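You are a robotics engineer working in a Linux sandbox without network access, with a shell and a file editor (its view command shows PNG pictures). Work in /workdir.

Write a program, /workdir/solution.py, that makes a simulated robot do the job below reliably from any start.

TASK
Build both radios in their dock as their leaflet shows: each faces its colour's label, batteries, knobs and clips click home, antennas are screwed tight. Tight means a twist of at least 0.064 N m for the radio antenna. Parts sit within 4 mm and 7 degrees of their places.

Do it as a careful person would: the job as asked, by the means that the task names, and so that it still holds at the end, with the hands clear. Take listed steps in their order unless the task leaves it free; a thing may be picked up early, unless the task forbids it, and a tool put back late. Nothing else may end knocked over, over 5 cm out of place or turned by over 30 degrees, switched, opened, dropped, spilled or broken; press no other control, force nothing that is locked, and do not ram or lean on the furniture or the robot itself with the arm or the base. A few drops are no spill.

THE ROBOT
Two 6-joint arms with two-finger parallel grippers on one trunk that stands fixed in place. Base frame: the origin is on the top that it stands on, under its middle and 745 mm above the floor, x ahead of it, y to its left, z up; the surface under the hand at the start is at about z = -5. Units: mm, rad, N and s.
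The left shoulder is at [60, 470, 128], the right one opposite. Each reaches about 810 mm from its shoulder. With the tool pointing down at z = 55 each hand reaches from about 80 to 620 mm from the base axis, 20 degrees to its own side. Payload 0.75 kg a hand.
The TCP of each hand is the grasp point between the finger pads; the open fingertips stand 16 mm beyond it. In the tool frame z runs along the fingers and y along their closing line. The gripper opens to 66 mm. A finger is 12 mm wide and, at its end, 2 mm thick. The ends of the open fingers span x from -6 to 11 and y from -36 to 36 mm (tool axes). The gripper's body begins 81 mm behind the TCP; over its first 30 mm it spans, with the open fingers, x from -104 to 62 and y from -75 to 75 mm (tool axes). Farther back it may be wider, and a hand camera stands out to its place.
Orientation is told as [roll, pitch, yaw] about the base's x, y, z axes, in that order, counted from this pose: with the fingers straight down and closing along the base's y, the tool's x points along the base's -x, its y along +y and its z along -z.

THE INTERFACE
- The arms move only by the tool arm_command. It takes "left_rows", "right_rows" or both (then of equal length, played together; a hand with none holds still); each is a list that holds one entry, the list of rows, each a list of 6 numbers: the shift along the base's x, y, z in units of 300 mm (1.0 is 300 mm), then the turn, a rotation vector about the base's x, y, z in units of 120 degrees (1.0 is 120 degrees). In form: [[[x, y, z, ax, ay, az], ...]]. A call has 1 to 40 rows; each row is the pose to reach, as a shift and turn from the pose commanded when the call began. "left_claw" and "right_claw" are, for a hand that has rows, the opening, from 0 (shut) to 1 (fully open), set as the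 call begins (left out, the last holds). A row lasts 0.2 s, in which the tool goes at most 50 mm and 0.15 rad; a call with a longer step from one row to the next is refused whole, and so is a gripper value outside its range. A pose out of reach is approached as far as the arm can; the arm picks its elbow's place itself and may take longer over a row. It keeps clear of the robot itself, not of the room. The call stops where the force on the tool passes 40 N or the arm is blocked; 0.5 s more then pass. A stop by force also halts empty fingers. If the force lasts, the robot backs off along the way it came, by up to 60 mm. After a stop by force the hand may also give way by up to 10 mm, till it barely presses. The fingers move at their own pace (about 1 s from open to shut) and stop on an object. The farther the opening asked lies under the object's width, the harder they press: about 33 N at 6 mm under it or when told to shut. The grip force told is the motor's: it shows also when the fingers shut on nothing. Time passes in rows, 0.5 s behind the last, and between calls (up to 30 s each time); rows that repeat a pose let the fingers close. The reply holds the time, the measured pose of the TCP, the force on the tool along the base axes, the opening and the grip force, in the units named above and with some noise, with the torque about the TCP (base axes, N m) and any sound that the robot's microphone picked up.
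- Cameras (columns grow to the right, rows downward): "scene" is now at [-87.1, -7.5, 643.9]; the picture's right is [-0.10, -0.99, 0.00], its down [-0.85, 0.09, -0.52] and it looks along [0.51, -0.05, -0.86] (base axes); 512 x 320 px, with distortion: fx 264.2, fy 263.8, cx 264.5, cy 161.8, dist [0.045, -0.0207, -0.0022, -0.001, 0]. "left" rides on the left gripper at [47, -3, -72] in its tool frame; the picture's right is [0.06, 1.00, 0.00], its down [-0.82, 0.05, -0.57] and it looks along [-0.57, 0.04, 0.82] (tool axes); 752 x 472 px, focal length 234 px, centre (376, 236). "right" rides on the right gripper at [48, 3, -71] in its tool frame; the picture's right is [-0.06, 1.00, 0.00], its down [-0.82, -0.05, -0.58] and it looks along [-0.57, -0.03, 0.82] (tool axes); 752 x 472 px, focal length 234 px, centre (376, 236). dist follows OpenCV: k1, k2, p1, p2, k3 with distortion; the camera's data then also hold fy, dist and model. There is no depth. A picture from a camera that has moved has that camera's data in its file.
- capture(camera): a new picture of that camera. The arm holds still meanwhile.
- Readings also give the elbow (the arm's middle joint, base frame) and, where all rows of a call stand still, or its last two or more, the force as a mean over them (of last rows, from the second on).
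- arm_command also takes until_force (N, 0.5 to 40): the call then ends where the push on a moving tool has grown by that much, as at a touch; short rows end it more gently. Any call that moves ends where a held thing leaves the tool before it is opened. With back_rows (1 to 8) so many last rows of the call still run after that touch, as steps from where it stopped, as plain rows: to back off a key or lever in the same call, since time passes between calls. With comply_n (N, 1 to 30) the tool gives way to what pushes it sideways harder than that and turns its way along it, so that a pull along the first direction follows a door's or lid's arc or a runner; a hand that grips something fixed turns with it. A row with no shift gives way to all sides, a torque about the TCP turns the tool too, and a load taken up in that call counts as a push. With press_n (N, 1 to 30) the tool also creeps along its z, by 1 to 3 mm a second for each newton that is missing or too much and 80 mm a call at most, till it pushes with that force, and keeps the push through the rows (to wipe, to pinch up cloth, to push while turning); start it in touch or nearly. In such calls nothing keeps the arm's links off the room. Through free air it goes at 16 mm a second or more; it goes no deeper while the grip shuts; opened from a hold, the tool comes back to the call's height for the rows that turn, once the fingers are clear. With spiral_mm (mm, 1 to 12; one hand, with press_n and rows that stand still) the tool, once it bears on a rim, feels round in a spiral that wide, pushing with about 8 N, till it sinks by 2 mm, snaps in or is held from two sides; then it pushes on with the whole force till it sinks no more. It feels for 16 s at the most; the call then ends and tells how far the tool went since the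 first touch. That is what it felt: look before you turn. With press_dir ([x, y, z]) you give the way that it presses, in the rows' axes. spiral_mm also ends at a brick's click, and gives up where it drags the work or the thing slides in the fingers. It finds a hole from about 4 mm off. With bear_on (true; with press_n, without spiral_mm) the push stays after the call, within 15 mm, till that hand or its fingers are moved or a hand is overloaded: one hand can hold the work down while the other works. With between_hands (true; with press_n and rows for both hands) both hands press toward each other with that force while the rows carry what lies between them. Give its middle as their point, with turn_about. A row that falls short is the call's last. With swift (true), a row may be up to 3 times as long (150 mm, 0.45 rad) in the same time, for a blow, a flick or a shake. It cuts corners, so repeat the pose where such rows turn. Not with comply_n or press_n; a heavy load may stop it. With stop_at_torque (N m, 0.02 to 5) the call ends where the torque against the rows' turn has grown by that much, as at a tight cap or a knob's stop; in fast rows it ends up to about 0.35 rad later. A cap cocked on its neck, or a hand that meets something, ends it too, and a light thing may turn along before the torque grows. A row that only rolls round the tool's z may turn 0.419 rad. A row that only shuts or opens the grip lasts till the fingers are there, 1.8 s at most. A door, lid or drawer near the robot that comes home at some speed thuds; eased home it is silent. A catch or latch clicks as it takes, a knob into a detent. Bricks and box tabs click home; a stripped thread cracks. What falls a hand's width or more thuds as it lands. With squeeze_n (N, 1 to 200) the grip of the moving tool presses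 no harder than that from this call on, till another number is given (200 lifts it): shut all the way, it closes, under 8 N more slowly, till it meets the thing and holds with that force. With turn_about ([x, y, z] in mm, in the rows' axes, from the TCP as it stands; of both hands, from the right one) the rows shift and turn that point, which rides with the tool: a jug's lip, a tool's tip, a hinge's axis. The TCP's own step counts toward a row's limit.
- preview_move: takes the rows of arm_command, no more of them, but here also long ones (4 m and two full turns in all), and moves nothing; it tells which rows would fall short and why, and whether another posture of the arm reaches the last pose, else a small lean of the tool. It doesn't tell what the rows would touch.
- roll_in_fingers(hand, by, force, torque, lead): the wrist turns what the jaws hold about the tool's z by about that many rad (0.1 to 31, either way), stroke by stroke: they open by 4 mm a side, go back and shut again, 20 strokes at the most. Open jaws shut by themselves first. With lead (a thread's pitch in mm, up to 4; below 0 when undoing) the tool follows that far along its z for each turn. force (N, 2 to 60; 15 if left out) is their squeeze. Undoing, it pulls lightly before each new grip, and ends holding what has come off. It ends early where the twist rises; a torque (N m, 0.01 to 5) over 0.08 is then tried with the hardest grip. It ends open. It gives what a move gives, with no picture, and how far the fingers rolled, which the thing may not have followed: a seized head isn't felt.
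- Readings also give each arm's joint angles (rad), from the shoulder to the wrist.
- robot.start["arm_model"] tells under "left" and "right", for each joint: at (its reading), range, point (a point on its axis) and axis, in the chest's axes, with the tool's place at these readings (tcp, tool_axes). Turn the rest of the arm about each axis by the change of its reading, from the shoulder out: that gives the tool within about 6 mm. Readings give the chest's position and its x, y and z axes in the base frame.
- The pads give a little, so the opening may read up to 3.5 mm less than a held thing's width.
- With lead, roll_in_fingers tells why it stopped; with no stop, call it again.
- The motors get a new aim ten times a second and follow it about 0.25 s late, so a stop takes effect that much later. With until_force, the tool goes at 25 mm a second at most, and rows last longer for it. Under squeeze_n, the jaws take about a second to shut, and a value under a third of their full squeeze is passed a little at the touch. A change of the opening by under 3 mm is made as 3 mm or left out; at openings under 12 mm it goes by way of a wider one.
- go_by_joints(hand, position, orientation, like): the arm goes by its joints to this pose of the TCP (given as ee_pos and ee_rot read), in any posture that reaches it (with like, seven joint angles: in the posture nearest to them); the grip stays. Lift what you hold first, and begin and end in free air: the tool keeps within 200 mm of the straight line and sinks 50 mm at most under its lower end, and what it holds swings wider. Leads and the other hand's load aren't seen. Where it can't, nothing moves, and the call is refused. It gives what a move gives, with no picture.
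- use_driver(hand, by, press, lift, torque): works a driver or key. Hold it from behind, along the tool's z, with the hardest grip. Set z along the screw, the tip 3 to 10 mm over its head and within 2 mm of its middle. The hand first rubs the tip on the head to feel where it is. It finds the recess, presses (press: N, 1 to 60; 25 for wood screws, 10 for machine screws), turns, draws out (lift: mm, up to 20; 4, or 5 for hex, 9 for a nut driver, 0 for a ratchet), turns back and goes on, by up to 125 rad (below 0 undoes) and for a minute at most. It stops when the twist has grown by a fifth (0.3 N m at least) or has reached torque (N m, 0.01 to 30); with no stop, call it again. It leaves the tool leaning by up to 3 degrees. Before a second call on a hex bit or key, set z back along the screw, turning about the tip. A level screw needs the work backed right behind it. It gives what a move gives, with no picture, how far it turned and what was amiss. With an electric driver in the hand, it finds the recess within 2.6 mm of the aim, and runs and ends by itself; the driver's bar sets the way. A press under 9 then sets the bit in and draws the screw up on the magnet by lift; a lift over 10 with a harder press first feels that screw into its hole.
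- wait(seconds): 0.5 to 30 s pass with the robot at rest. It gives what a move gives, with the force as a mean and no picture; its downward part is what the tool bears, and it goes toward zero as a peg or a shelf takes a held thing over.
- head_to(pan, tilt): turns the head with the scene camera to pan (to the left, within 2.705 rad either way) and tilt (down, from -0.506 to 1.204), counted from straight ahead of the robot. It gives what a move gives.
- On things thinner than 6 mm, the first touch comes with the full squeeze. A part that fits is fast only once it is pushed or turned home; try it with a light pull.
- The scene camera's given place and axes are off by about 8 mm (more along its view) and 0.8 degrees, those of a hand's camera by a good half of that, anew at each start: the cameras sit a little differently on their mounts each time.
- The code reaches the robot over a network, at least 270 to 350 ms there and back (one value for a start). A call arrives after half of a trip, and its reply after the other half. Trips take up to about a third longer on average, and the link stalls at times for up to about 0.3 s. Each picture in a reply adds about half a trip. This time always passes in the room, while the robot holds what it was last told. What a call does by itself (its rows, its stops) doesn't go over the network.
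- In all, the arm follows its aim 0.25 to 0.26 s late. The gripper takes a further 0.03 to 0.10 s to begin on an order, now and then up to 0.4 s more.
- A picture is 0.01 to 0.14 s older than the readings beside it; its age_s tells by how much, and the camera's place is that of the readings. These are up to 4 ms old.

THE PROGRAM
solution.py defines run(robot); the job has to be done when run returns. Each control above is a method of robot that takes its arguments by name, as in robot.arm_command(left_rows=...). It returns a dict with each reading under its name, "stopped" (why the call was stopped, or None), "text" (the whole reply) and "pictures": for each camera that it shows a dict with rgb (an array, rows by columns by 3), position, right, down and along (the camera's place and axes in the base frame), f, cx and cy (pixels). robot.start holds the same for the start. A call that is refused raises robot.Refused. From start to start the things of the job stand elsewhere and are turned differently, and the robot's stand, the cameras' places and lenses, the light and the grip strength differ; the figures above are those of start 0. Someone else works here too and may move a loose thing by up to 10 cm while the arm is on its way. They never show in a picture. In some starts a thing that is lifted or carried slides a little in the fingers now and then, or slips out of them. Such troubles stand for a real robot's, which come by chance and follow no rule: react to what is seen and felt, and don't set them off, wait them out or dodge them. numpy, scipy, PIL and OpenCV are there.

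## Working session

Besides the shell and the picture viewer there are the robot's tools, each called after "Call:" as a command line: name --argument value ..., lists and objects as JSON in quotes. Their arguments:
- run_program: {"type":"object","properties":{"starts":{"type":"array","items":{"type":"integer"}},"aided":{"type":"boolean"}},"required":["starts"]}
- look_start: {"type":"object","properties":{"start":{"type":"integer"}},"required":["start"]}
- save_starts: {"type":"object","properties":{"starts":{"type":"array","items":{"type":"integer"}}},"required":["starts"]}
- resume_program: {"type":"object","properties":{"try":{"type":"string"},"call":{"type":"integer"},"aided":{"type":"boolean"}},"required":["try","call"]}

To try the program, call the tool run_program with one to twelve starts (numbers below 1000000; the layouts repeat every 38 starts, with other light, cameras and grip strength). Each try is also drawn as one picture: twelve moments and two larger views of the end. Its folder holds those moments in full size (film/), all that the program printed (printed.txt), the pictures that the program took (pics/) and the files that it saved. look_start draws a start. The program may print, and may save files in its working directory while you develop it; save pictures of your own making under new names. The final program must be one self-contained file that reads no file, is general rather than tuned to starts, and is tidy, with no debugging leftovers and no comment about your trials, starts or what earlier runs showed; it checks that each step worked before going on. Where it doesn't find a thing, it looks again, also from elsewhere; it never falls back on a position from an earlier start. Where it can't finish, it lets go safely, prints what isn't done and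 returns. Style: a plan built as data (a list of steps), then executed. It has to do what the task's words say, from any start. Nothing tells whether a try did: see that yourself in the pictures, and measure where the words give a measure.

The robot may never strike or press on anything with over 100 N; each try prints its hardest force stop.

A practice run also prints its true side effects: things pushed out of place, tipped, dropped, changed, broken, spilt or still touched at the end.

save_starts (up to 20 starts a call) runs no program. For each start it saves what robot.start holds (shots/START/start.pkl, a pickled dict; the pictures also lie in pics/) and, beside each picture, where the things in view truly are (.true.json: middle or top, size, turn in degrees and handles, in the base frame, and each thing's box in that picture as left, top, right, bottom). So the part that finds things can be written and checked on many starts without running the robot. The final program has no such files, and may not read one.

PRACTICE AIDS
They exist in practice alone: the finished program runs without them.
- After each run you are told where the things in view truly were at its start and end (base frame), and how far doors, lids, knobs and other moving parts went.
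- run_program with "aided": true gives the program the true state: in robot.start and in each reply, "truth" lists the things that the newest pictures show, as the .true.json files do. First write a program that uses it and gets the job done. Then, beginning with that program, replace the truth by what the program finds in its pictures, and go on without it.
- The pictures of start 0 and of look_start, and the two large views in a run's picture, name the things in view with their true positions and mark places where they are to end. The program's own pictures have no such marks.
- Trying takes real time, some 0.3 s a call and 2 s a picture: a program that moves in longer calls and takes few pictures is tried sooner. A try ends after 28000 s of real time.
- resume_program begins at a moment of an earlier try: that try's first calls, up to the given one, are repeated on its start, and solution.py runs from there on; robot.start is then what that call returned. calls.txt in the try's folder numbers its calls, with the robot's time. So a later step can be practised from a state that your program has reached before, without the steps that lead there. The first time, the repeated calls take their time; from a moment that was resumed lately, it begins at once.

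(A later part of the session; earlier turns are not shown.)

```bash
cd /workdir && ls && wc -l src/*.py && ls dev
```

```text
dev
pics
runs
shots
solution.py
src
start0
  199 src/a_geometry.py
  117 src/b_shapes.py
  183 src/c_vision.py
  220 src/d_arm.py
  106 src/e_room.py
  144 src/f_finding.py
  175 src/g_bench.py
   96 src/h_planning.py
  147 src/i_skills.py
   39 src/j_job.py
 1426 total
cal0.py
cal2.pkl
cal22.pkl
cal4.pkl
calib.pkl
crops.py
ed.py
fing0.py
kin0.py
lib.py
lib0.py
mk.sh
mk0.sh
model0.py
mont.py
plot.py
rs.sh
t_a.py
t_cmd.py
t_det.py
t_k.py
t_lay.py
t_plan.py
t_sag.py
tab.py
tools.py
vis0.py
vs.py
x1.py
x2.py
x_aid.py
x_survey.py
```

```bash
cd /workdir && cat src/a_*.py src/b_*.py
```

```text
"""Builds the two radios in their dock.

Everything is reckoned in the dock's frame: the origin is under the dock's middle on the board,
x runs from the yellow to the blue label, y away from the labels and z up. Lengths are in mm.
"""
import itertools
from collections import Counter, namedtuple

import cv2
import numpy as np
from scipy import ndimage
from scipy.spatial import ConvexHull
from scipy.spatial.transform import Rotation


class Setback(Exception):
    """A step did not work out; it may be tried again after another look."""


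# ---------------------------------------------------------------- poses (4 x 4, also in stacks)

DEG = np.pi / 180
X, Y, Z = np.eye(3)
DICE = np.random.default_rng(0)


def length(v):
    return np.linalg.norm(v, axis=-1)


def unit(v):
    return v / np.maximum(length(v), 1e-9)[..., None]


def rot(vector):
    vector = np.array(vector, float)
    return Rotation.from_rotvec(vector.reshape(-1, 3)).as_matrix().reshape(vector.shape + (3,))


def rotvec(matrix):
    return Rotation.from_matrix(matrix.reshape(-1, 3, 3)).as_rotvec().reshape(matrix.shape[:-1])


def pose(place=(0, 0, 0), turn=np.eye(3)):
    stack = np.broadcast_shapes(np.shape(place)[:-1], np.shape(turn)[:-2])
    result = np.zeros(stack + (4, 4))
    result[..., :3, :3], result[..., :3, 3], result[..., 3, 3] = turn, place, 1
    return result


def spin(vector):
    return pose(turn=rot(vector))


def inv(frame):
    back = frame[..., :3, :3].swapaxes(-1, -2)
    return pose(-(back @ frame[..., :3, 3:])[..., 0], back)


def carry(frame, points):
    """Points given in the frame (or in each of a stack of frames), in the outer axes."""
    shift = frame[:3, 3] if frame.ndim == 2 else frame[..., None, :3, 3]
    return np.asarray(points, float) @ frame[..., :3, :3].swapaxes(-1, -2) + shift


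def moved(frame, step):
    """The frame shifted by step[:3] and turned about its own origin by step[3:], along the outer axes."""
    return pose(frame[..., :3, 3] + step[..., :3], rot(step[..., 3:]) @ frame[..., :3, :3])


def change(start, end):
    """The step with which moved() leads from start to end."""
    turn = end[..., :3, :3] @ start[..., :3, :3].swapaxes(-1, -2)
    return np.concatenate([end[..., :3, 3] - start[..., :3, 3], rotvec(turn)], -1)


def swing(a, b):
    """The shortest turn that takes direction a to direction b."""
    axis = np.cross(a, b)
    return unit(axis) * np.arctan2(length(axis), np.dot(a, b))


def doubt(shift, turn):
    """The covariance of a step, from its spreads in mm and in degrees."""
    return np.diag(np.r_[np.ones(3) * shift, np.ones(3) * turn * DEG] ** 2)


# ---------------------------------------------------------------- solids

# Each ink is the mix of red, green and blue that is higher inside an outline than outside.
NONE, DARK, LIGHT, YELLOW, BLUE, RED, GREY = range(7)
INKS = np.array([[0, 0, 0], [-.33, -.34, -.33], [.33, .34, .33], [.5, .5, -1], [-1, 0, 1],
                 [1, -.5, -.5], [.33, .34, .33]], np.float32)


class Solid:
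    """A convex piece: the hull of some corners, grown by a rounding."""

    def __init__(self, corners, ink=NONE, rounding=0.0, spacing=2.5):
        self.corners, self.ink, self.rounding, self.spacing = np.array(corners, float), ink, rounding, spacing
        hull = ConvexHull(self.corners)
        planes = hull.equations[np.unique(hull.equations.round(3) + 0.0, axis=0, return_index=True)[1]]
        self.normals, self.offsets = planes[:, :3], planes[:, 3] - rounding
        edges = {}
        for i, near in enumerate(hull.neighbors):
            for j in near:
                one, other = hull.equations[i, :3], hull.equations[j, :3]
                if i < j and one @ other < 0.9999:
                    edges[tuple(sorted(set(hull.simplices[i]) & set(hull.simplices[j])))] = one, other
        samples = []
        for (i, j), (one, other) in sorted(edges.items()):
            a, run = self.corners[i], self.corners[j] - self.corners[i]
            count = int(length(run) / spacing + 0.73)
            samples += [(a + run * (k + .5) / count, run / count, one, other) for k in range(count)]
        self.samples = np.array(samples).reshape(-1, 4, 3)

    def distance(self, columns):
        return (self.normals @ columns + self.offsets[:, None]).max(0)

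    def entry(self, eye, points):
        """At what share of the way from the eye to each point the piece begins (inf: missed)."""
        slope, height = (points - eye) @ self.normals.T, self.normals @ eye + self.offsets
        cut = -height / np.where(np.abs(slope) < 1e-9, 1e-9, slope)
        near, far = np.where(slope < 0, cut, 0).max(1), np.where(slope >= 0, cut, np.inf).min(1)
        return np.where(near < far, near, np.inf)

    def outline(self, eye):
        """Points of the outline as seen from the eye, the way out of it at each, and the angle that each spans."""
        point, run, one, other = self.samples.transpose(1, 0, 2)
        ray = point - eye
        rim = ((ray * one).sum(1) + self.rounding) * ((ray * other).sum(1) + self.rounding) < 0
        across = np.cross(run[rim], ray[rim])
        out = unit(across) * np.sign((across * (one + other)[rim]).sum(1))[:, None]
        return point[rim] + self.rounding * out, out, length(across) / length(ray[rim]) ** 2


def box(x, y, z, ink=NONE, rounding=0.0, spacing=2.5):
    spans = [(min(span) + rounding, max(span) - rounding) for span in (x, y, z)]
    return Solid(list(itertools.product(*spans)), ink, rounding, spacing)


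def lathe(x, y, rings, ink=NONE, rounding=0.0, spacing=2.0, sides=20):
    """An upright round piece; rings are (height, radius)."""
    angles = (np.arange(sides) + .5) * 2 * np.pi / sides
    low, high = rings[0][0] + rounding, rings[-1][0] - rounding
    return Solid([(x + (r - rounding) * np.cos(a), y + (r - rounding) * np.sin(a), np.clip(z, low, high))
                  for z, r in rings for a in angles], ink, rounding, spacing)


class Shape:
    """Solids that form one rigid thing, with points spread over its edges."""

    def __init__(self, *solids):
        self.solids = solids
        rims = np.vstack([s.samples[:, 0] + s.rounding * unit(s.samples[:, 2] + s.samples[:, 3]) for s in solids])
        self.points = rims[np.unique(np.round(rims / 4.5), axis=0, return_index=True)[1]]
        self.low = np.min([s.corners.min(0) - s.rounding for s in solids], 0)
        self.high = np.max([s.corners.max(0) + s.rounding for s in solids], 0)
        self.middle, self.radius = (self.low + self.high) / 2, length(self.high - self.low) / 2

    def joined(self, other, place):
        return Shape(*self.solids, *[Solid(s.corners + place, s.ink, s.rounding, s.spacing) for s in other.solids])


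class Thing:
    """A shape at a pose."""

    def __init__(self, shape, frame=np.eye(4)):
        self.shape, self.pose = shape, frame

    @property
    def middle(self):
        return carry(self.pose, self.shape.middle)

    def distance(self, points, within=np.inf):
        """How far the points are from the thing; beyond `within` a lower bound will do."""
        back, half = inv(self.pose), (self.shape.high - self.shape.low)[:, None] / 2
        local = back[:3, :3] @ np.reshape(points, (-1, 3)).T + back[:3, 3:]
        bound = np.sqrt((np.maximum(np.abs(local - self.shape.middle[:, None]) - half, 0) ** 2).sum(0))
        near = np.flatnonzero(bound <= within)
        exact = np.min([solid.distance(local[:, near]) for solid in self.shape.solids], 0)
        bound[near] = np.where(bound[near] > 0, np.maximum(exact, bound[near]), exact)
        return bound.reshape(np.shape(points)[:-1])

    def hides(self, eye, points, spared=None):
        """Which points the thing hides from the eye; `spared` names a solid for each that does not count."""
        ray, centre = unit(points - eye), self.middle - eye
        near = np.flatnonzero(centre @ centre - np.maximum(ray @ centre, 0) ** 2 < self.shape.radius ** 2)
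        hidden = np.zeros(len(points), bool)
        if len(near):
            back = inv(self.pose)
            eye, local = carry(back, eye), carry(back, points[near])
            for k, solid in enumerate(self.shape.solids):
                hidden[near] |= (solid.entry(eye, local) < .998) & (spared is None or spared[near] != k)
        return hidden


def trace(*what):  # DEBUG
    print(*["(" + " ".join("%g" % (round(x, 1) + 0) for x in w) + ")" if isinstance(w, np.ndarray) else round(w, 2) if isinstance(w, float) else w for w in what], file=open("trace.txt", "a"))  # DEBUG


# ---------------------------------------------------------------- the things of the job

TABLE_Z = -10.0
DOCK_TOP = 42.0
SIDES = (-1, 1)

DOCK = Thing(Shape(
    box((-100, 100), (-55, 55), (0, DOCK_TOP), DARK, 2, 4),
    box((-78, -22), (-49, -30), (42.1, 42.3), YELLOW), box((22, 78), (-49, -30), (42.1, 42.3), BLUE),
    *[box((s * 20.5, s * 79.5), (-21.5, 21.5), (42, 42.05), DARK) for s in SIDES]))
BOARD = Thing(Shape(box((-380, 380), (-110, 130), (-.6, -.5), LIGHT, 0, 8),
                    box((-379.5, 379.5), (-109.5, 129.5), (TABLE_Z, -.7), spacing=50)))
BOARD_RIM = Thing(Shape(*[box((s * 379, s * 380), (-110, 130), (TABLE_Z, 0), spacing=50) for s in SIDES],
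                        *[box((-380, 380), (y - .5, y + .5), (TABLE_Z, 0), spacing=50) for y in (-110, 130)]))
STANDS = [Thing(shape, pose((s * x, y, 0))) for s in SIDES for x, y, shape in (
    (270, 70, Shape(*[box((-20, 20), (k * 9, k * 13), (0, 18), GREY, .5) for k in SIDES])),
    (325, -30, Shape(box((-12, 12), (-8, 8), (0, 62), GREY, 1))),
    (345, 70, Shape(lathe(0, 0, [(0, 12), (10, 12)], GREY))))]
FIXTURES = [DOCK, BOARD] + STANDS
LEAFLET = Shape(Solid([(x, y, z) for x in (-210, 210) for y, z in ((-96, 1), (-94, 0), (39, 265), (41, 264))],
                      GREY, 0, 8),
                Solid([(x, y, z) for x in (-208, 208) for y, z in ((-92, 0), (96, 0), (41, 261))], spacing=50))


def body_shape(ink):
    """A radio's body, from the middle of its underside; the screen looks along -y."""
    return Shape(box((-28, 28), (-20, 2), (0, 110), ink, 4), box((-28, 28), (-8, 20), (0, 26), ink, 3.6),
                 *[box((s * 25, s * 28), (-2, 13.6), (22, 84.5), ink, .5) for s in SIDES],
                 *[lathe(x, -9, [(110, 3), (118, 3)], sides=8) for x in (-19.3, 0, 19.3)],
                 box((-22, 22), (-20.3, -20.1), (37, 102), DARK), box((-28.3, -28.1), (-15, -3), (58, 90), DARK))


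BATTERY = Shape(box((-24, 24), (-8, 8), (0, 78), DARK, 2), box((-17, 17), (8.1, 8.3), (20, 50), LIGHT))
CLIP = Shape(box((-15, 15), (-10.5, 10.5), (55, 68), DARK, 1.8), box((-12, 12), (7.6, 10.5), (0, 56), DARK, .4))
GREY_KNOB = Shape(lathe(0, 0, [(0, 7.4), (22, 7.4)], GREY, 1.2, 1.2))
RED_KNOB = Shape(lathe(0, 0, [(0, 7.1), (17, 7.1)], RED, 1, 1.2))
ANTENNA = Shape(lathe(0, 0, [(0, 7.5), (46, 7.5), (55, 5.5)], DARK), lathe(0, 0, [(53, 5.5), (85, 5)], DARK, 1))


def finger_pieces(sections, side, ink=NONE, spacing=4.0):
    """Solids between cross-sections (z, x from, x to, y from, y to); y counts outward from the pad."""
    rings = [[(x, side * y, z) for x in (x0, x1) for y in (y0, y1)] for z, x0, x1, y0, y1 in sections]
    return [Solid(a + b, ink, 0, spacing) for a, b in zip(rings, rings[1:])]


FINGER_TIP = [(16, -1.47, 8.37, 0, 1.88), (-15, -12.67, 14.62, 3.09, 15.43)]
FINGER_ROOT = [(-14, -12.67, 14.62, 2.8, 15.43), (-35, -27, 22, 4, 25), (-45, -31, 29, 5, 28),
               (-56, -31, 29, 5.5, 29), (-72, -22, 22, 5.5, 30)]
FINGERS = [Shape(*finger_pieces(FINGER_TIP, s, DARK, 1), *finger_pieces(FINGER_ROOT, s, spacing=12)) for s in SIDES]
OPEN = 66.0


def fingers_at(tool, gap):
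    return [Thing(shape, tool @ pose(Y * s * gap / 2)) for s, shape in zip(SIDES, FINGERS)]


# ---------------------------------------------------------------- kinds of parts and ways to hold them

PAD_X, TIP_Z = 3.5, 16.0  # the middle of the pads and the fingers' ends, in the tool's frame
PINCH = np.array([PAD_X, 0, 12])
Grip = namedtuple("Grip", "pose width opening cost")


class Kind:
    """A kind of part; its rests are the tilts about x, in degrees, at which it can be put down."""

    def __init__(self, name, shape, ink, is_round, rests, holds):
        self.name, self.shape, self.ink, self.round, self.rests, self.grips = name, shape, ink, is_round, rests, holds


TILTS = [0, 180] + [s * t for s in SIDES for t in (15, 30, 38, 45, 52, 60, 75, 90, 105, 120, 135, 150)]


def grips(across, width, points, fits, cost=0.0, tilts=TILTS, way=-Z):
    """Tool poses in a part's frame that pinch it at these points, coming this way or tilted away from it.

    Each fit tells how far the fingertips pass the point, and how much wider than the part they open.
    """
    found = []
    for (k, point), tilt, (n, (depth, play)), s in itertools.product(enumerate(points), tilts, enumerate(fits), SIDES):
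        along = rot(across * tilt * DEG) @ way
        turn = np.stack([np.cross(s * across, along), s * across, along], 1)
        tool = pose(point - turn @ (PAD_X, 0, TIP_Z - depth), turn)
        found.append(Grip(tool, width, min(width + play, OPEN), cost + .5 * k + 1.5 * n))
    return found


DEEP, SHALLOW = [(7, 12), (3, 12), (2, 6)], [(6, 12), (3, 12), (.5, 12), (.5, 6)]
BODY_GRIPS = (grips(Y, 22, [(0, -9, 94), (0, -9, 60), (0, -9, 103)], [(18, 12), (7, 12)])
              + grips(X, 56, [(0, -9, 97), (0, -7, 50), (0, 0, 16)], [(6, 12)], 1))
YELLOW_BODY = Kind("yellow body", body_shape(YELLOW), YELLOW, False, (0, 96, -90), BODY_GRIPS)
BLUE_BODY = Kind("blue body", body_shape(BLUE), BLUE, False, (0, 96, -90), BODY_GRIPS)
BATTERIES = Kind("battery", BATTERY, DARK, False, (0, 90, -90),
                 grips(X, 48, [(0, 0, 66), (0, 0, 39), (0, 0, 10)], DEEP) + grips(Y, 16, [(0, 0, 64)], DEEP[:1], 1)
                 + grips(X, 48, [(0, 3.5, 72), (0, 5.5, 72)], DEEP[:2], 0, [0]))
CLIPS = Kind("clip", CLIP, DARK, False, (72, -90),
             grips(X, 30, [(0, 0, 61.5), (0, 5, 61.5)], [(13, 12)] + DEEP) + grips(Y, 21, [(0, 0, 61.5)], DEEP[:1], 1)
             + grips(X, 24, [(0, 9, 38), (0, 9, 20)], SHALLOW[1::2], 4, [s * t for s in SIDES for t in (45, 70, 95)]))
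GREY_KNOBS = Kind("grey knob", GREY_KNOB, GREY, True, (0, 90, -90),
                  grips(X, 14.8, [(0, 0, 11), (0, 0, 15)], SHALLOW) + grips(Z, 22, [(0, 0, 11)], SHALLOW, 1, [0], -Y))
RED_KNOBS = Kind("red knob", RED_KNOB, RED, True, (0, 90, -90),
                 grips(X, 14.2, [(0, 0, 10)], SHALLOW) + grips(Z, 17, [(0, 0, 8.5)], SHALLOW, 1, [0], -Y))
ANTENNAS = Kind("antenna", ANTENNA, DARK, True, (0, 90, -90), grips(X, 15, [(0, 0, 38)], SHALLOW))
KNOBS = GREY_KNOBS, RED_KNOBS


class Part(Thing):
    """A thing to be built in, with the views that show it where it is now."""

    def __init__(self, kind, frame, views=()):
        super().__init__(kind.shape, frame)
        self.kind, self.views = kind, list(views)

    def flip(self, axis):
        self.pose = self.pose @ pose(self.shape.middle, rot(axis * np.pi)) @ pose(-self.shape.middle)
```

```bash
cd /workdir && cat src/c_*.py src/d_*.py
```

```text
# ---------------------------------------------------------------- pictures and outlines

def camera_pose(picture):
    turn = np.stack([picture["right"], picture["down"], picture["along"]], 1)
    return pose(picture["position"], rot(rotvec(turn)))


def sample(image, pixels, smooth=True, outside=None):
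    """The image's values at these pixels (an array of any shape whose last axis is column, row)."""
    flat = pixels.reshape(-1, 2).astype(np.float32)
    rows = np.pad(flat, ((0, 1024 - len(flat) % 1024), (0, 0))).reshape(-1, 1024, 2)
    border = dict(borderMode=cv2.BORDER_REPLICATE) if outside is None else dict(borderValue=(outside,) * 4)
    values = cv2.remap(image, np.clip(rows, -9, 9999), None, int(smooth), **border)
    return values.reshape((-1,) + image.shape[2:])[:len(flat)].reshape(pixels.shape[:-1] + image.shape[2:])


class View:
    """A picture without distortion, and the pose of the camera that took it."""

    def __init__(self, picture, frame):
        self.rgb, self.f, self.pose = np.ascontiguousarray(picture["rgb"], np.uint8), picture["f"], frame
        self.centre = np.array([picture["cx"], picture["cy"]]) - .5
        if "dist" in picture:
            lens = np.array([[self.f, 0, self.centre[0]], [0, picture["fy"], self.centre[1]], [0, 0, 1]])
            plain = lens.copy()
            plain[1, 1] = self.f
            self.rgb = cv2.undistort(self.rgb, lens, np.array(picture["dist"], float), None, plain)
        self.blind, self.blurred = np.zeros(self.rgb.shape[:2], np.uint8), {}

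    @property
    def eye(self):
        return self.pose[:3, 3]

    def project(self, points):
        local = carry(inv(self.pose), points)
        return self.f * local[..., :2] / np.maximum(local[..., 2:], 1e-3) + self.centre

    def on_level(self, pixels, height):
        """Where the rays of these pixels meet the level plane at that height."""
        rays = np.c_[(pixels - self.centre) / self.f, np.ones(len(pixels))] @ self.pose[:3, :3].T
        return self.eye + rays * (height - self.eye[2]) / rays[:, 2:]

    def shows(self, points):
        return sample(self.blind, self.project(points), False, 1) == 0

    def cover(self, things, margin=0):
        """The mask of the pixels that the things take up, widened by a margin."""
        mask = np.zeros_like(self.blind)
        for thing in things:
            eye = carry(inv(thing.pose), self.eye)
            for solid in thing.shape.solids:
                points = carry(thing.pose, np.vstack([solid.corners, solid.outline(eye)[0]]))
                points = points[(points - self.eye) @ self.pose[:3, 2] > 5]
                if len(points) > 2:
                    corners = cv2.convexHull(np.round(self.project(points) * 4).astype(np.int32))
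                    cv2.fillConvexPoly(mask, corners, 1, shift=2)
        return cv2.dilate(mask, np.ones((2 * margin + 1,) * 2, np.uint8))

    def outline(self, thing, others=()):
        """The visible points of a thing's outline, the way out of it at each, their inks and their weights."""
        eye, solids = carry(inv(thing.pose), self.eye), thing.shape.solids
        rims = {k: solid.outline(eye) for k, solid in enumerate(solids) if solid.ink != NONE}
        owner = np.concatenate([np.full(len(rim[0]), k) for k, rim in rims.items()])
        points, out, spans = (np.concatenate(column) for column in zip(*rims.values()))
        points, out = carry(thing.pose, points), out @ thing.pose[:3, :3].T
        is_print = np.array([np.ptp(solid.corners, axis=0).min() < .3 for solid in solids])
        beside = points + out * np.where(is_print, 0, .3)[owner, None]
        seen = self.shows(points) & ~thing.hides(self.eye, beside, owner)
        for other in others:
            if other is not thing and seen.any():
                seen[seen] = ~other.hides(self.eye, beside[seen])
        inks = np.array([solid.ink for solid in solids])[owner]
        return points[seen], out[seen], inks[seen], np.minimum(spans[seen] * self.f / 3, 2)

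    def outlines(self, things, others=()):
        return [np.concatenate(column) for column in zip(*[self.outline(t, [*things, *others]) for t in things])]

    def contrast(self, pixels, out, inks, blur):
        """How well (-1 to 1) the picture, blurred by so many pixels, shows outline points at these pixels."""
        if blur not in self.blurred:
            self.blurred[blur] = cv2.GaussianBlur(self.rgb, (0, 0), blur * .6)
        normal = unit((out @ self.pose[:3, :3])[:, :2])
        inner, outer = (sample(self.blurred[blur], pixels + s * blur * normal).astype(np.float32) for s in SIDES)
        drop = np.einsum("...ij,ij->...i", inner - outer, INKS[inks]) / ((inner + outer) @ INKS[LIGHT] / 2 + 15)
        return np.tanh(np.where(inks == GREY, 8 * np.abs(drop), 2.5 * drop)) * (sample(self.blind, pixels, False, 1) == 0)

    def edges(self, points, out, inks, reach):
        """How many pixels beyond each outline point the picture has its edge, and how clear it is (0 to 1)."""
        normal = unit((out @ self.pose[:3, :3])[:, :2])[:, None]
        k = 2 if reach < 8 else 1
        steps = np.arange(-reach - 1.5, reach + 1.6, 1 / k)
        pixels = self.project(points)[:, None] + normal * steps[:, None]
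        colours = np.mean([sample(self.rgb, pixels + n * normal[..., ::-1] * (-1, 1)) for n in (-1, 0, 1)], 0)
        tone, light = (colours * INKS[inks][:, None]).sum(2), colours.mean(2)
        drop = tone[:, :-2 * k] - tone[:, 2 * k:]
        drop[inks == GREY] = 1.8 * np.abs(drop[inks == GREY])
        drop *= sample(self.blind, pixels[:, k:-k], False, 1) == 0
        steps, contrast = steps[k:-k], drop / (light[:, k:-k] + 15)
        peak = (drop[:, 1:-1] >= drop[:, :-2]) & (drop[:, 1:-1] > drop[:, 2:])
        merit = peak * np.sqrt(np.maximum(contrast[:, 1:-1], 0)) * np.exp(-.5 * (steps[1:-1] / reach) ** 2)
        row, best = np.arange(len(points)), merit.argmax(1) + 1
        before, at, after = drop[row, best - 1], drop[row, best], drop[row, best + 1]
        offset = steps[best] + np.clip(.5 * (before - after) / np.minimum(before - 2 * at + after, -1e-6), -.5, .5) / k
        inner, outer = light[row, np.maximum(best - k, 0)], light[row, np.minimum(best + 3 * k, light.shape[1] - 1)]
        glare = .9 * (outer - inner) / (outer + inner + 1)  # the brighter side spreads into the darker
        return offset + glare, np.clip((contrast[row, best] - .04) / .2, 0, 1) * (merit.max(1) > 0)

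    def pull(self, outline, pivot, reach):
        """Normal equations (6 x 7) for the step about the pivot that lays an outline on the picture's edges."""
        points, out, inks, weight = outline
        if not len(points):
            return np.zeros((6, 7))
        offset, clear = self.edges(points, out, inks, reach)
        scale = max(reach / 4, .5)
        weight = weight * clear / (1 + (offset / scale) ** 2) ** 2 / (2 * scale) ** 2
        depth = (points - self.eye) @ self.pose[:3, 2]
        gain = out * (self.f / depth / length((out @ self.pose[:3, :3])[:, :2]))[:, None]
        rows = np.c_[gain, np.cross(points - pivot, gain)]
        return (rows * weight[:, None]).T @ np.c_[rows, offset]

    def support(self, outline):
        """How much of the outline lies on an edge of the picture, and how much there is of it."""
        *marks, weight = outline
        if not len(weight):
            return np.zeros(2)
        offset, clear = self.edges(*marks, 3)
        return np.array([weight @ (np.clip(1.8 - np.abs(offset), 0, 1) * (clear > .1)), weight.sum()])


def share_of(support):
    return support[0] / max(support[1], 5)


def settle(frame, pull, reaches, spread, prior=None):
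    """Moves a pose onto the pictures' edges; pull(pose, reach) gives the normal equations."""
    prior, stiffness = frame if prior is None else prior, np.linalg.inv(spread)
    for reach in reaches:
        system = pull(frame, reach)
        frame = moved(frame, np.linalg.solve(system[:, :6] + stiffness, system[:, 6] + stiffness @ change(frame, prior)))
    return frame


def hunt(frame, spread, merit, rounds, count=400):
    """Random search that narrows in on the pose of highest merit(poses, round)."""
    mean = np.zeros(6)
    for stage in rounds:
        steps = mean + DICE.standard_normal((count, 6)) @ np.linalg.cholesky(spread + doubt(.01, .001)).T
        best = steps[np.argsort(-merit(moved(frame, steps), stage))[:count // 16]]
        mean, spread = best.mean(0), 1.2 * np.cov(best.T) + .05 * spread
    return moved(frame, mean)


def fixture_pull(view, others, reach):
    system = view.pull(view.outlines(FIXTURES, others), view.eye, reach)
    system[:, 6] *= -1
    return system


def locate_camera(view, spread, others=()):
    """Finds a view's pose from the dock and the board; returns the share of their outline that fits."""
    prior = view.pose
    points, out, inks, _ = view.outlines([DOCK, BOARD], others)
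    chosen = DICE.permutation(np.flatnonzero(length(points - view.eye) < 2 * view.eye[2] + 100))[:400]
    if len(chosen) < 20:
        return 0.0
    points, out, inks = points[chosen], out[chosen], inks[chosen]

    def seen_from(frames):
        return view.project(carry(prior @ inv(frames), points))

    def merit(frames, blur):
        return view.contrast(seen_from(frames), out, inks, blur).mean(1)

    def pull(frame, reach):
        view.pose = frame
        return fixture_pull(view, others, reach)

    scatter = np.median(length(seen_from(moved(prior, DICE.multivariate_normal(np.zeros(6), spread, 30))).std(0)))
    start = hunt(prior, spread, merit, (7, 7, 5, 5, 4, 3, 2), 600) if scatter > 2.5 else prior
    view.pose = settle(start, pull, (7, 5, 3, 2, 2) if scatter > 1 else (5, 3, 2), spread, prior)
    return share_of(view.support(view.outlines([DOCK, BOARD], others)))


# ---------------------------------------------------------------- an arm

UPPER_ARM, FOREARM, HAND = np.array([59.55, 0, 300]), 300.0, 199.7
EASY_SPAN = 584.0  # from shoulder to wrist
LOWEST = np.array([-3.0, -1.7, .47, -2.6, .3, -2.97])
HIGHEST = np.array([3.0, 1.17, 2.95, 2.6, 2.1, 2.97])
SAG = np.array([0, -.017, -.007, 0, 0, 0])  # by how much a joint's aim has to lead it against gravity
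FRICTION = np.array([.002, .010, .005, .0025, .003, .002])  # and against friction, either way
STIFFNESS = np.array([43, 265, 227, 10, 37, 10]) * 1000.0  # N mm per rad
DOWN = np.diag([-1.0, 1, -1])


def links(joints):
    """Elbow and tool pose, seen from the shoulder."""
    q = np.moveaxis(np.asarray(joints), -1, 0)[..., None]
    waist = rot(Z * q[0])
    elbow, forearm = waist @ rot(Y * q[1]) @ UPPER_ARM, waist @ rot(Y * (q[1] + q[2]))
    hand = forearm @ rot(Z * q[3]) @ rot(Y * q[4]) @ rot(Z * q[5])
    return elbow, pose(elbow + forearm[..., 2] * FOREARM + hand[..., 2] * HAND, hand)


def joints_for(tool):
    """The joint angles for a tool pose seen from the shoulder; out of reach, the elbow comes out straight."""
    x, y, z = np.moveaxis(tool[..., :3, 3] - tool[..., :3, 2] * HAND, -1, 0)
    span, upper, crank = np.sqrt(x * x + y * y + z * z), length(UPPER_ARM), np.arctan2(UPPER_ARM[0], UPPER_ARM[2])
    waist = np.arctan2(y, x)
    lean = np.arctan2(np.hypot(x, y), z)
    lean -= np.arccos(np.clip((upper ** 2 + span ** 2 - FOREARM ** 2) / (2 * upper * span), -1, 1))
    bend = np.arccos(np.clip((span ** 2 - upper ** 2 - FOREARM ** 2) / (2 * upper * FOREARM), -1, 1))
    m = (rot(Z * waist[..., None]) @ rot(Y * (lean + bend)[..., None])).swapaxes(-1, -2) @ tool[..., :3, :3]
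    return np.stack([waist, lean - crank, bend + crank, np.arctan2(m[..., 1, 2], m[..., 0, 2]),
                     np.arccos(np.clip(m[..., 2, 2], -1, 1)), np.arctan2(m[..., 2, 1], -m[..., 2, 0])], -1)


def within_limits(joints):
    bracket_free = (joints[..., 4] < 1.8) | (np.abs(joints[..., 5]) < 2.1)
    return ((joints > LOWEST) & (joints < HIGHEST)).all(-1) & bracket_free


class Calibration:
    """Learns from the hand's pictures where the shoulder, the joints' zeros and the camera truly are."""

    LOOSE = np.r_[[12] * 3, [1.2 * DEG] * 3, np.array([.1, 1, 1, 4, 2, 2]) * DEG, [4] * 3, [.7 * DEG] * 3]
    NOISE = doubt(.35, .08)

    def __init__(self, shoulder, mount):
        self.nominal = shoulder, mount
        self.errors, self.spread = np.zeros(18), np.diag(self.LOOSE ** 2)
        self.sightings, self.finger_sighting = [], None

    def shoulder(self, errors=None):
        return moved(self.nominal[0], (self.errors if errors is None else errors)[..., :6])

    def mount(self, errors=None):
        return moved(self.nominal[1], (self.errors if errors is None else errors)[..., 12:])

    def tool(self, joints, errors=None):
        errors = self.errors if errors is None else errors
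        return self.shoulder(errors) @ links(joints + errors[..., 6:12])[1]

    def elbow(self, joints):
        return carry(self.shoulder(), links(joints + self.errors[6:12])[0])

    def camera(self, joints, errors=None):
        return self.tool(joints, errors) @ self.mount(errors)

    def joints(self, tool):
        return joints_for(inv(self.shoulder()) @ tool) - self.errors[6:12]

    def slopes(self, model):
        """How a pose that depends on the errors changes with each of them (... x 6 x 18)."""
        trials = self.errors + np.diag(self.LOOSE) * 1e-3
        here = model(self.errors)
        steps = change(here, model(trials.reshape((18,) + (1,) * (here.ndim - 2) + (18,))))
        return np.moveaxis(steps, 0, -1) / (self.LOOSE * 1e-3)

    def camera_doubt(self, joints):
        slopes = self.slopes(lambda errors: self.camera(joints, errors))
        return slopes @ self.spread @ slopes.T + self.NOISE

    def add(self, joints, camera, system):
        """Takes in that the camera was found at that pose, with the normal equations that held it there."""
        self.sightings.append((joints, camera, np.linalg.solve(np.eye(6) + system[:, :6] @ self.NOISE, system)))
        self.solve()

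    def add_fingers(self, mount, system):
        self.finger_sighting = mount, np.linalg.solve(np.eye(6) + system[:, :6] @ doubt(.15, .03), system)
        self.solve()

    def solve(self):
        joints, cameras, systems = (np.array(column) for column in zip(*self.sightings))
        terms = [(lambda errors: self.camera(joints, errors), cameras, systems)]
        if self.finger_sighting:
            terms.append((lambda errors: self.mount(errors) @ np.eye(4)[None], *(a[None] for a in self.finger_sighting)))
        for robust in (0, 1, 1):
            matrix, vector = np.diag(self.LOOSE ** -2.0), -self.errors / self.LOOSE ** 2
            for model, found, system in terms:
                miss, slopes = change(found, model(self.errors))[..., None], self.slopes(model)
                strain = system[..., :6] @ miss
                trusted = slopes.swapaxes(1, 2) / (1 + robust * (miss * strain).sum(1) / 20)[..., None]
                matrix += (trusted @ system[..., :6] @ slopes).sum(0)
                vector += (trusted @ (system[..., 6:] - strain)).sum(0)[:, 0]
            self.spread = np.linalg.inv(matrix)
            self.errors = self.errors + self.spread @ vector


class Arm:
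    """One arm: its readings, its moves in the dock's frame and its camera."""

    def __init__(self, robot, side):
        self.robot, self.side, self.name = robot, side, "left" if side < 0 else "right"
        self.shoulder = pose((60, -470 * side, 128))
        self.heard = ""
        self.read(robot.start)
        self.lead = np.clip(0, SAG - FRICTION, SAG + FRICTION)  # of each joint's aim over the joint
        self.mount = inv(self.shoulder @ links(self.joints)[1]) @ camera_pose(robot.start["pictures"][self.name])
        self.rest = joints_for(pose((210, 0, 170), DOWN))
        self.model = self.load = self.grasp = None

    def read(self, reply):
        turn = Rotation.from_euler("xyz", reply[self.name + "_ee_rot"]).as_matrix() @ DOWN
        self.joints = joints_for(inv(self.shoulder) @ pose(reply[self.name + "_ee_pos"], turn))
        self.gap, self.force = reply[self.name + "_finger_gap"], np.array(reply[self.name + "_wrist_force"])
        self.twist = -turn[:, 2] @ reply[self.name + "_moment"]
        self.heard += str(reply.get("heard") or "")
        return reply

    @property
    def tool(self):
        return self.model.tool(self.joints)

    def eased(self, tool):
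        """The tool pose, leaned toward the shoulder about its fingertips where the arm would else be stretched."""
        outward = tool[..., :3, 3] - self.model.shoulder()[:3, 3]
        lean = np.clip((length(outward - tool[..., :3, 2] * HAND) - EASY_SPAN) / (.85 * HAND), 0, .4)
        step = np.concatenate([0 * outward, unit(np.cross(outward, Z)) * lean[..., None]], -1)
        return moved(tool @ pose(PINCH), step) @ pose(-PINCH)

    def follow(self, path, gap=None, dwell=1, push=None, **options):
        """Goes through these joint angles, one a row, aiming ahead of each joint by what it trails.

        A move that is to end in touch has a push: so many newtons are to bear straight down at its end.
        """
        if gap is not None:
            options[self.name + "_claw"] = float(np.clip(gap / OPEN, 0, 1))
        steps = np.diff([self.joints, *path], axis=0)
        aims = path + SAG + FRICTION * np.sign(steps) * (np.abs(steps) > 5e-4)
        if push:
            levers = (links(path[-1])[1][2, 3] - links(path[-1] + 1e-3 * np.eye(6))[1][:, 2, 3]) / 1e-3
            aims += np.linspace(.5, 1, len(aims) + 1)[1:, None] * push * levers / STIFFNESS
        aims = np.vstack([aims] + [aims[-1]] * dwell)
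        for batch in np.split(aims, range(40, len(aims), 40)):
            rows = change(links(self.joints + self.lead)[1], links(batch)[1]) / np.repeat([300, 120 * DEG], 3)
            reply = self.read(self.robot.arm_command(**{self.name + "_rows": [rows.tolist()]}, **options))
            self.lead = np.clip(0 if reply["stopped"] else batch[-1] - self.joints, SAG - FRICTION, SAG + FRICTION)
            if reply["stopped"]:
                return reply
        sliding = np.abs(steps[-2:].sum(0)) > 2 * FRICTION + .005
        self.lead = np.where(sliding, aims[-1] - path[-1], self.lead) if push is None else aims[-1] - self.joints
        return reply

    def ease_off(self):
        self.follow([self.joints] * 2)

    def stay(self, rows, gap=None, **options):
        if gap is not None:
            options[self.name + "_claw"] = float(np.clip(gap / OPEN, 0, 1))
        return self.read(self.robot.arm_command(**{self.name + "_rows": [[[0] * 6] * rows]}, **options))

    def paced(self, corners, speed=34.0):
        """Rows along straight pieces between joint angles, gathering and losing speed gently."""
        corners = [self.joints, *corners]
        fine = np.vstack([np.linspace(a, b, 40) for a, b in zip(corners, corners[1:])])
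        steps = change(links(fine[:-1])[1], links(fine[1:])[1])
        cost = np.max([length(steps[:, :3]) / speed, length(steps[:, 3:]) / .115, np.abs(np.diff(fine, axis=0)).max(1) / .16], 0)
        way = np.r_[0, np.cumsum(cost + 1e-9)]
        count = int(way[-1] + 1.9)
        pace = np.minimum(1, .55 * np.minimum(np.arange(count) + 1, count - np.arange(count)))
        marks = np.cumsum(pace) / pace.sum() * way[-1]
        return np.stack([np.interp(marks, way, column) for column in fine.T], 1)

    def line(self, goal, start=None):
        """Joint angles along the straight line of the tool to a pose."""
        start = self.tool if start is None else start
        step = change(start, goal)
        count = int(max(length(step[:3]) / 8, length(step[3:]) / .08)) + 1
        return self.model.joints(moved(start, np.linspace(0, 1, count + 1)[1:, None] * step))

    def slide(self, goal, speed=12.0, **options):
        return self.follow(self.paced(self.line(goal), speed), **options)

    def trim(self, goal, point, within=.7, height=1.5):
        """Brings a point of the tool to where the goal has it; the outer joints, which stick least, do the last bit."""
        target, outer = carry(goal, point), np.eye(6)[2:5]
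        for _ in range(6):
            miss = target - carry(self.tool, point)
            if length(miss[:2]) > 3.5 or length(change(self.tool, goal)[3:]) > 1.5 * DEG:
                self.slide(goal)
            elif length(miss[:2]) > within or abs(miss[2]) > height:
                slopes = (carry(self.model.tool(self.joints + 1e-3 * outer), [point])[:, 0] - target + miss) / 1e-3
                used = slice(0 if abs(miss[2]) > .7 * height or abs(goal[2, 2]) < .9 else 1, 3)
                weight = np.array([1, 1, .5])
                step = np.linalg.lstsq((slopes[used] * weight).T, miss * weight, rcond=.1)[0] @ outer[used]
                self.follow([self.joints + .8 * step])
            else:
                break
        _ > 3 and trace("trim", _, target - carry(self.tool, point), change(self.tool, goal)[3:] / DEG)  # DEBUG

    def grip(self, gap, **options):
        return self.stay(2, gap, **options)

    def capture(self):
        """A view from the hand's camera at the pose that the calibration expects."""
        picture = self.robot.capture(camera=self.name)["pictures"][self.name]
        view = View(picture, self.model.camera(self.joints))
        view.blind = view.cover(fingers_at(self.tool, self.gap), 4 if self.model.finger_sighting else 14)
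        view.arm, view.joints = self, self.joints
        return view
```

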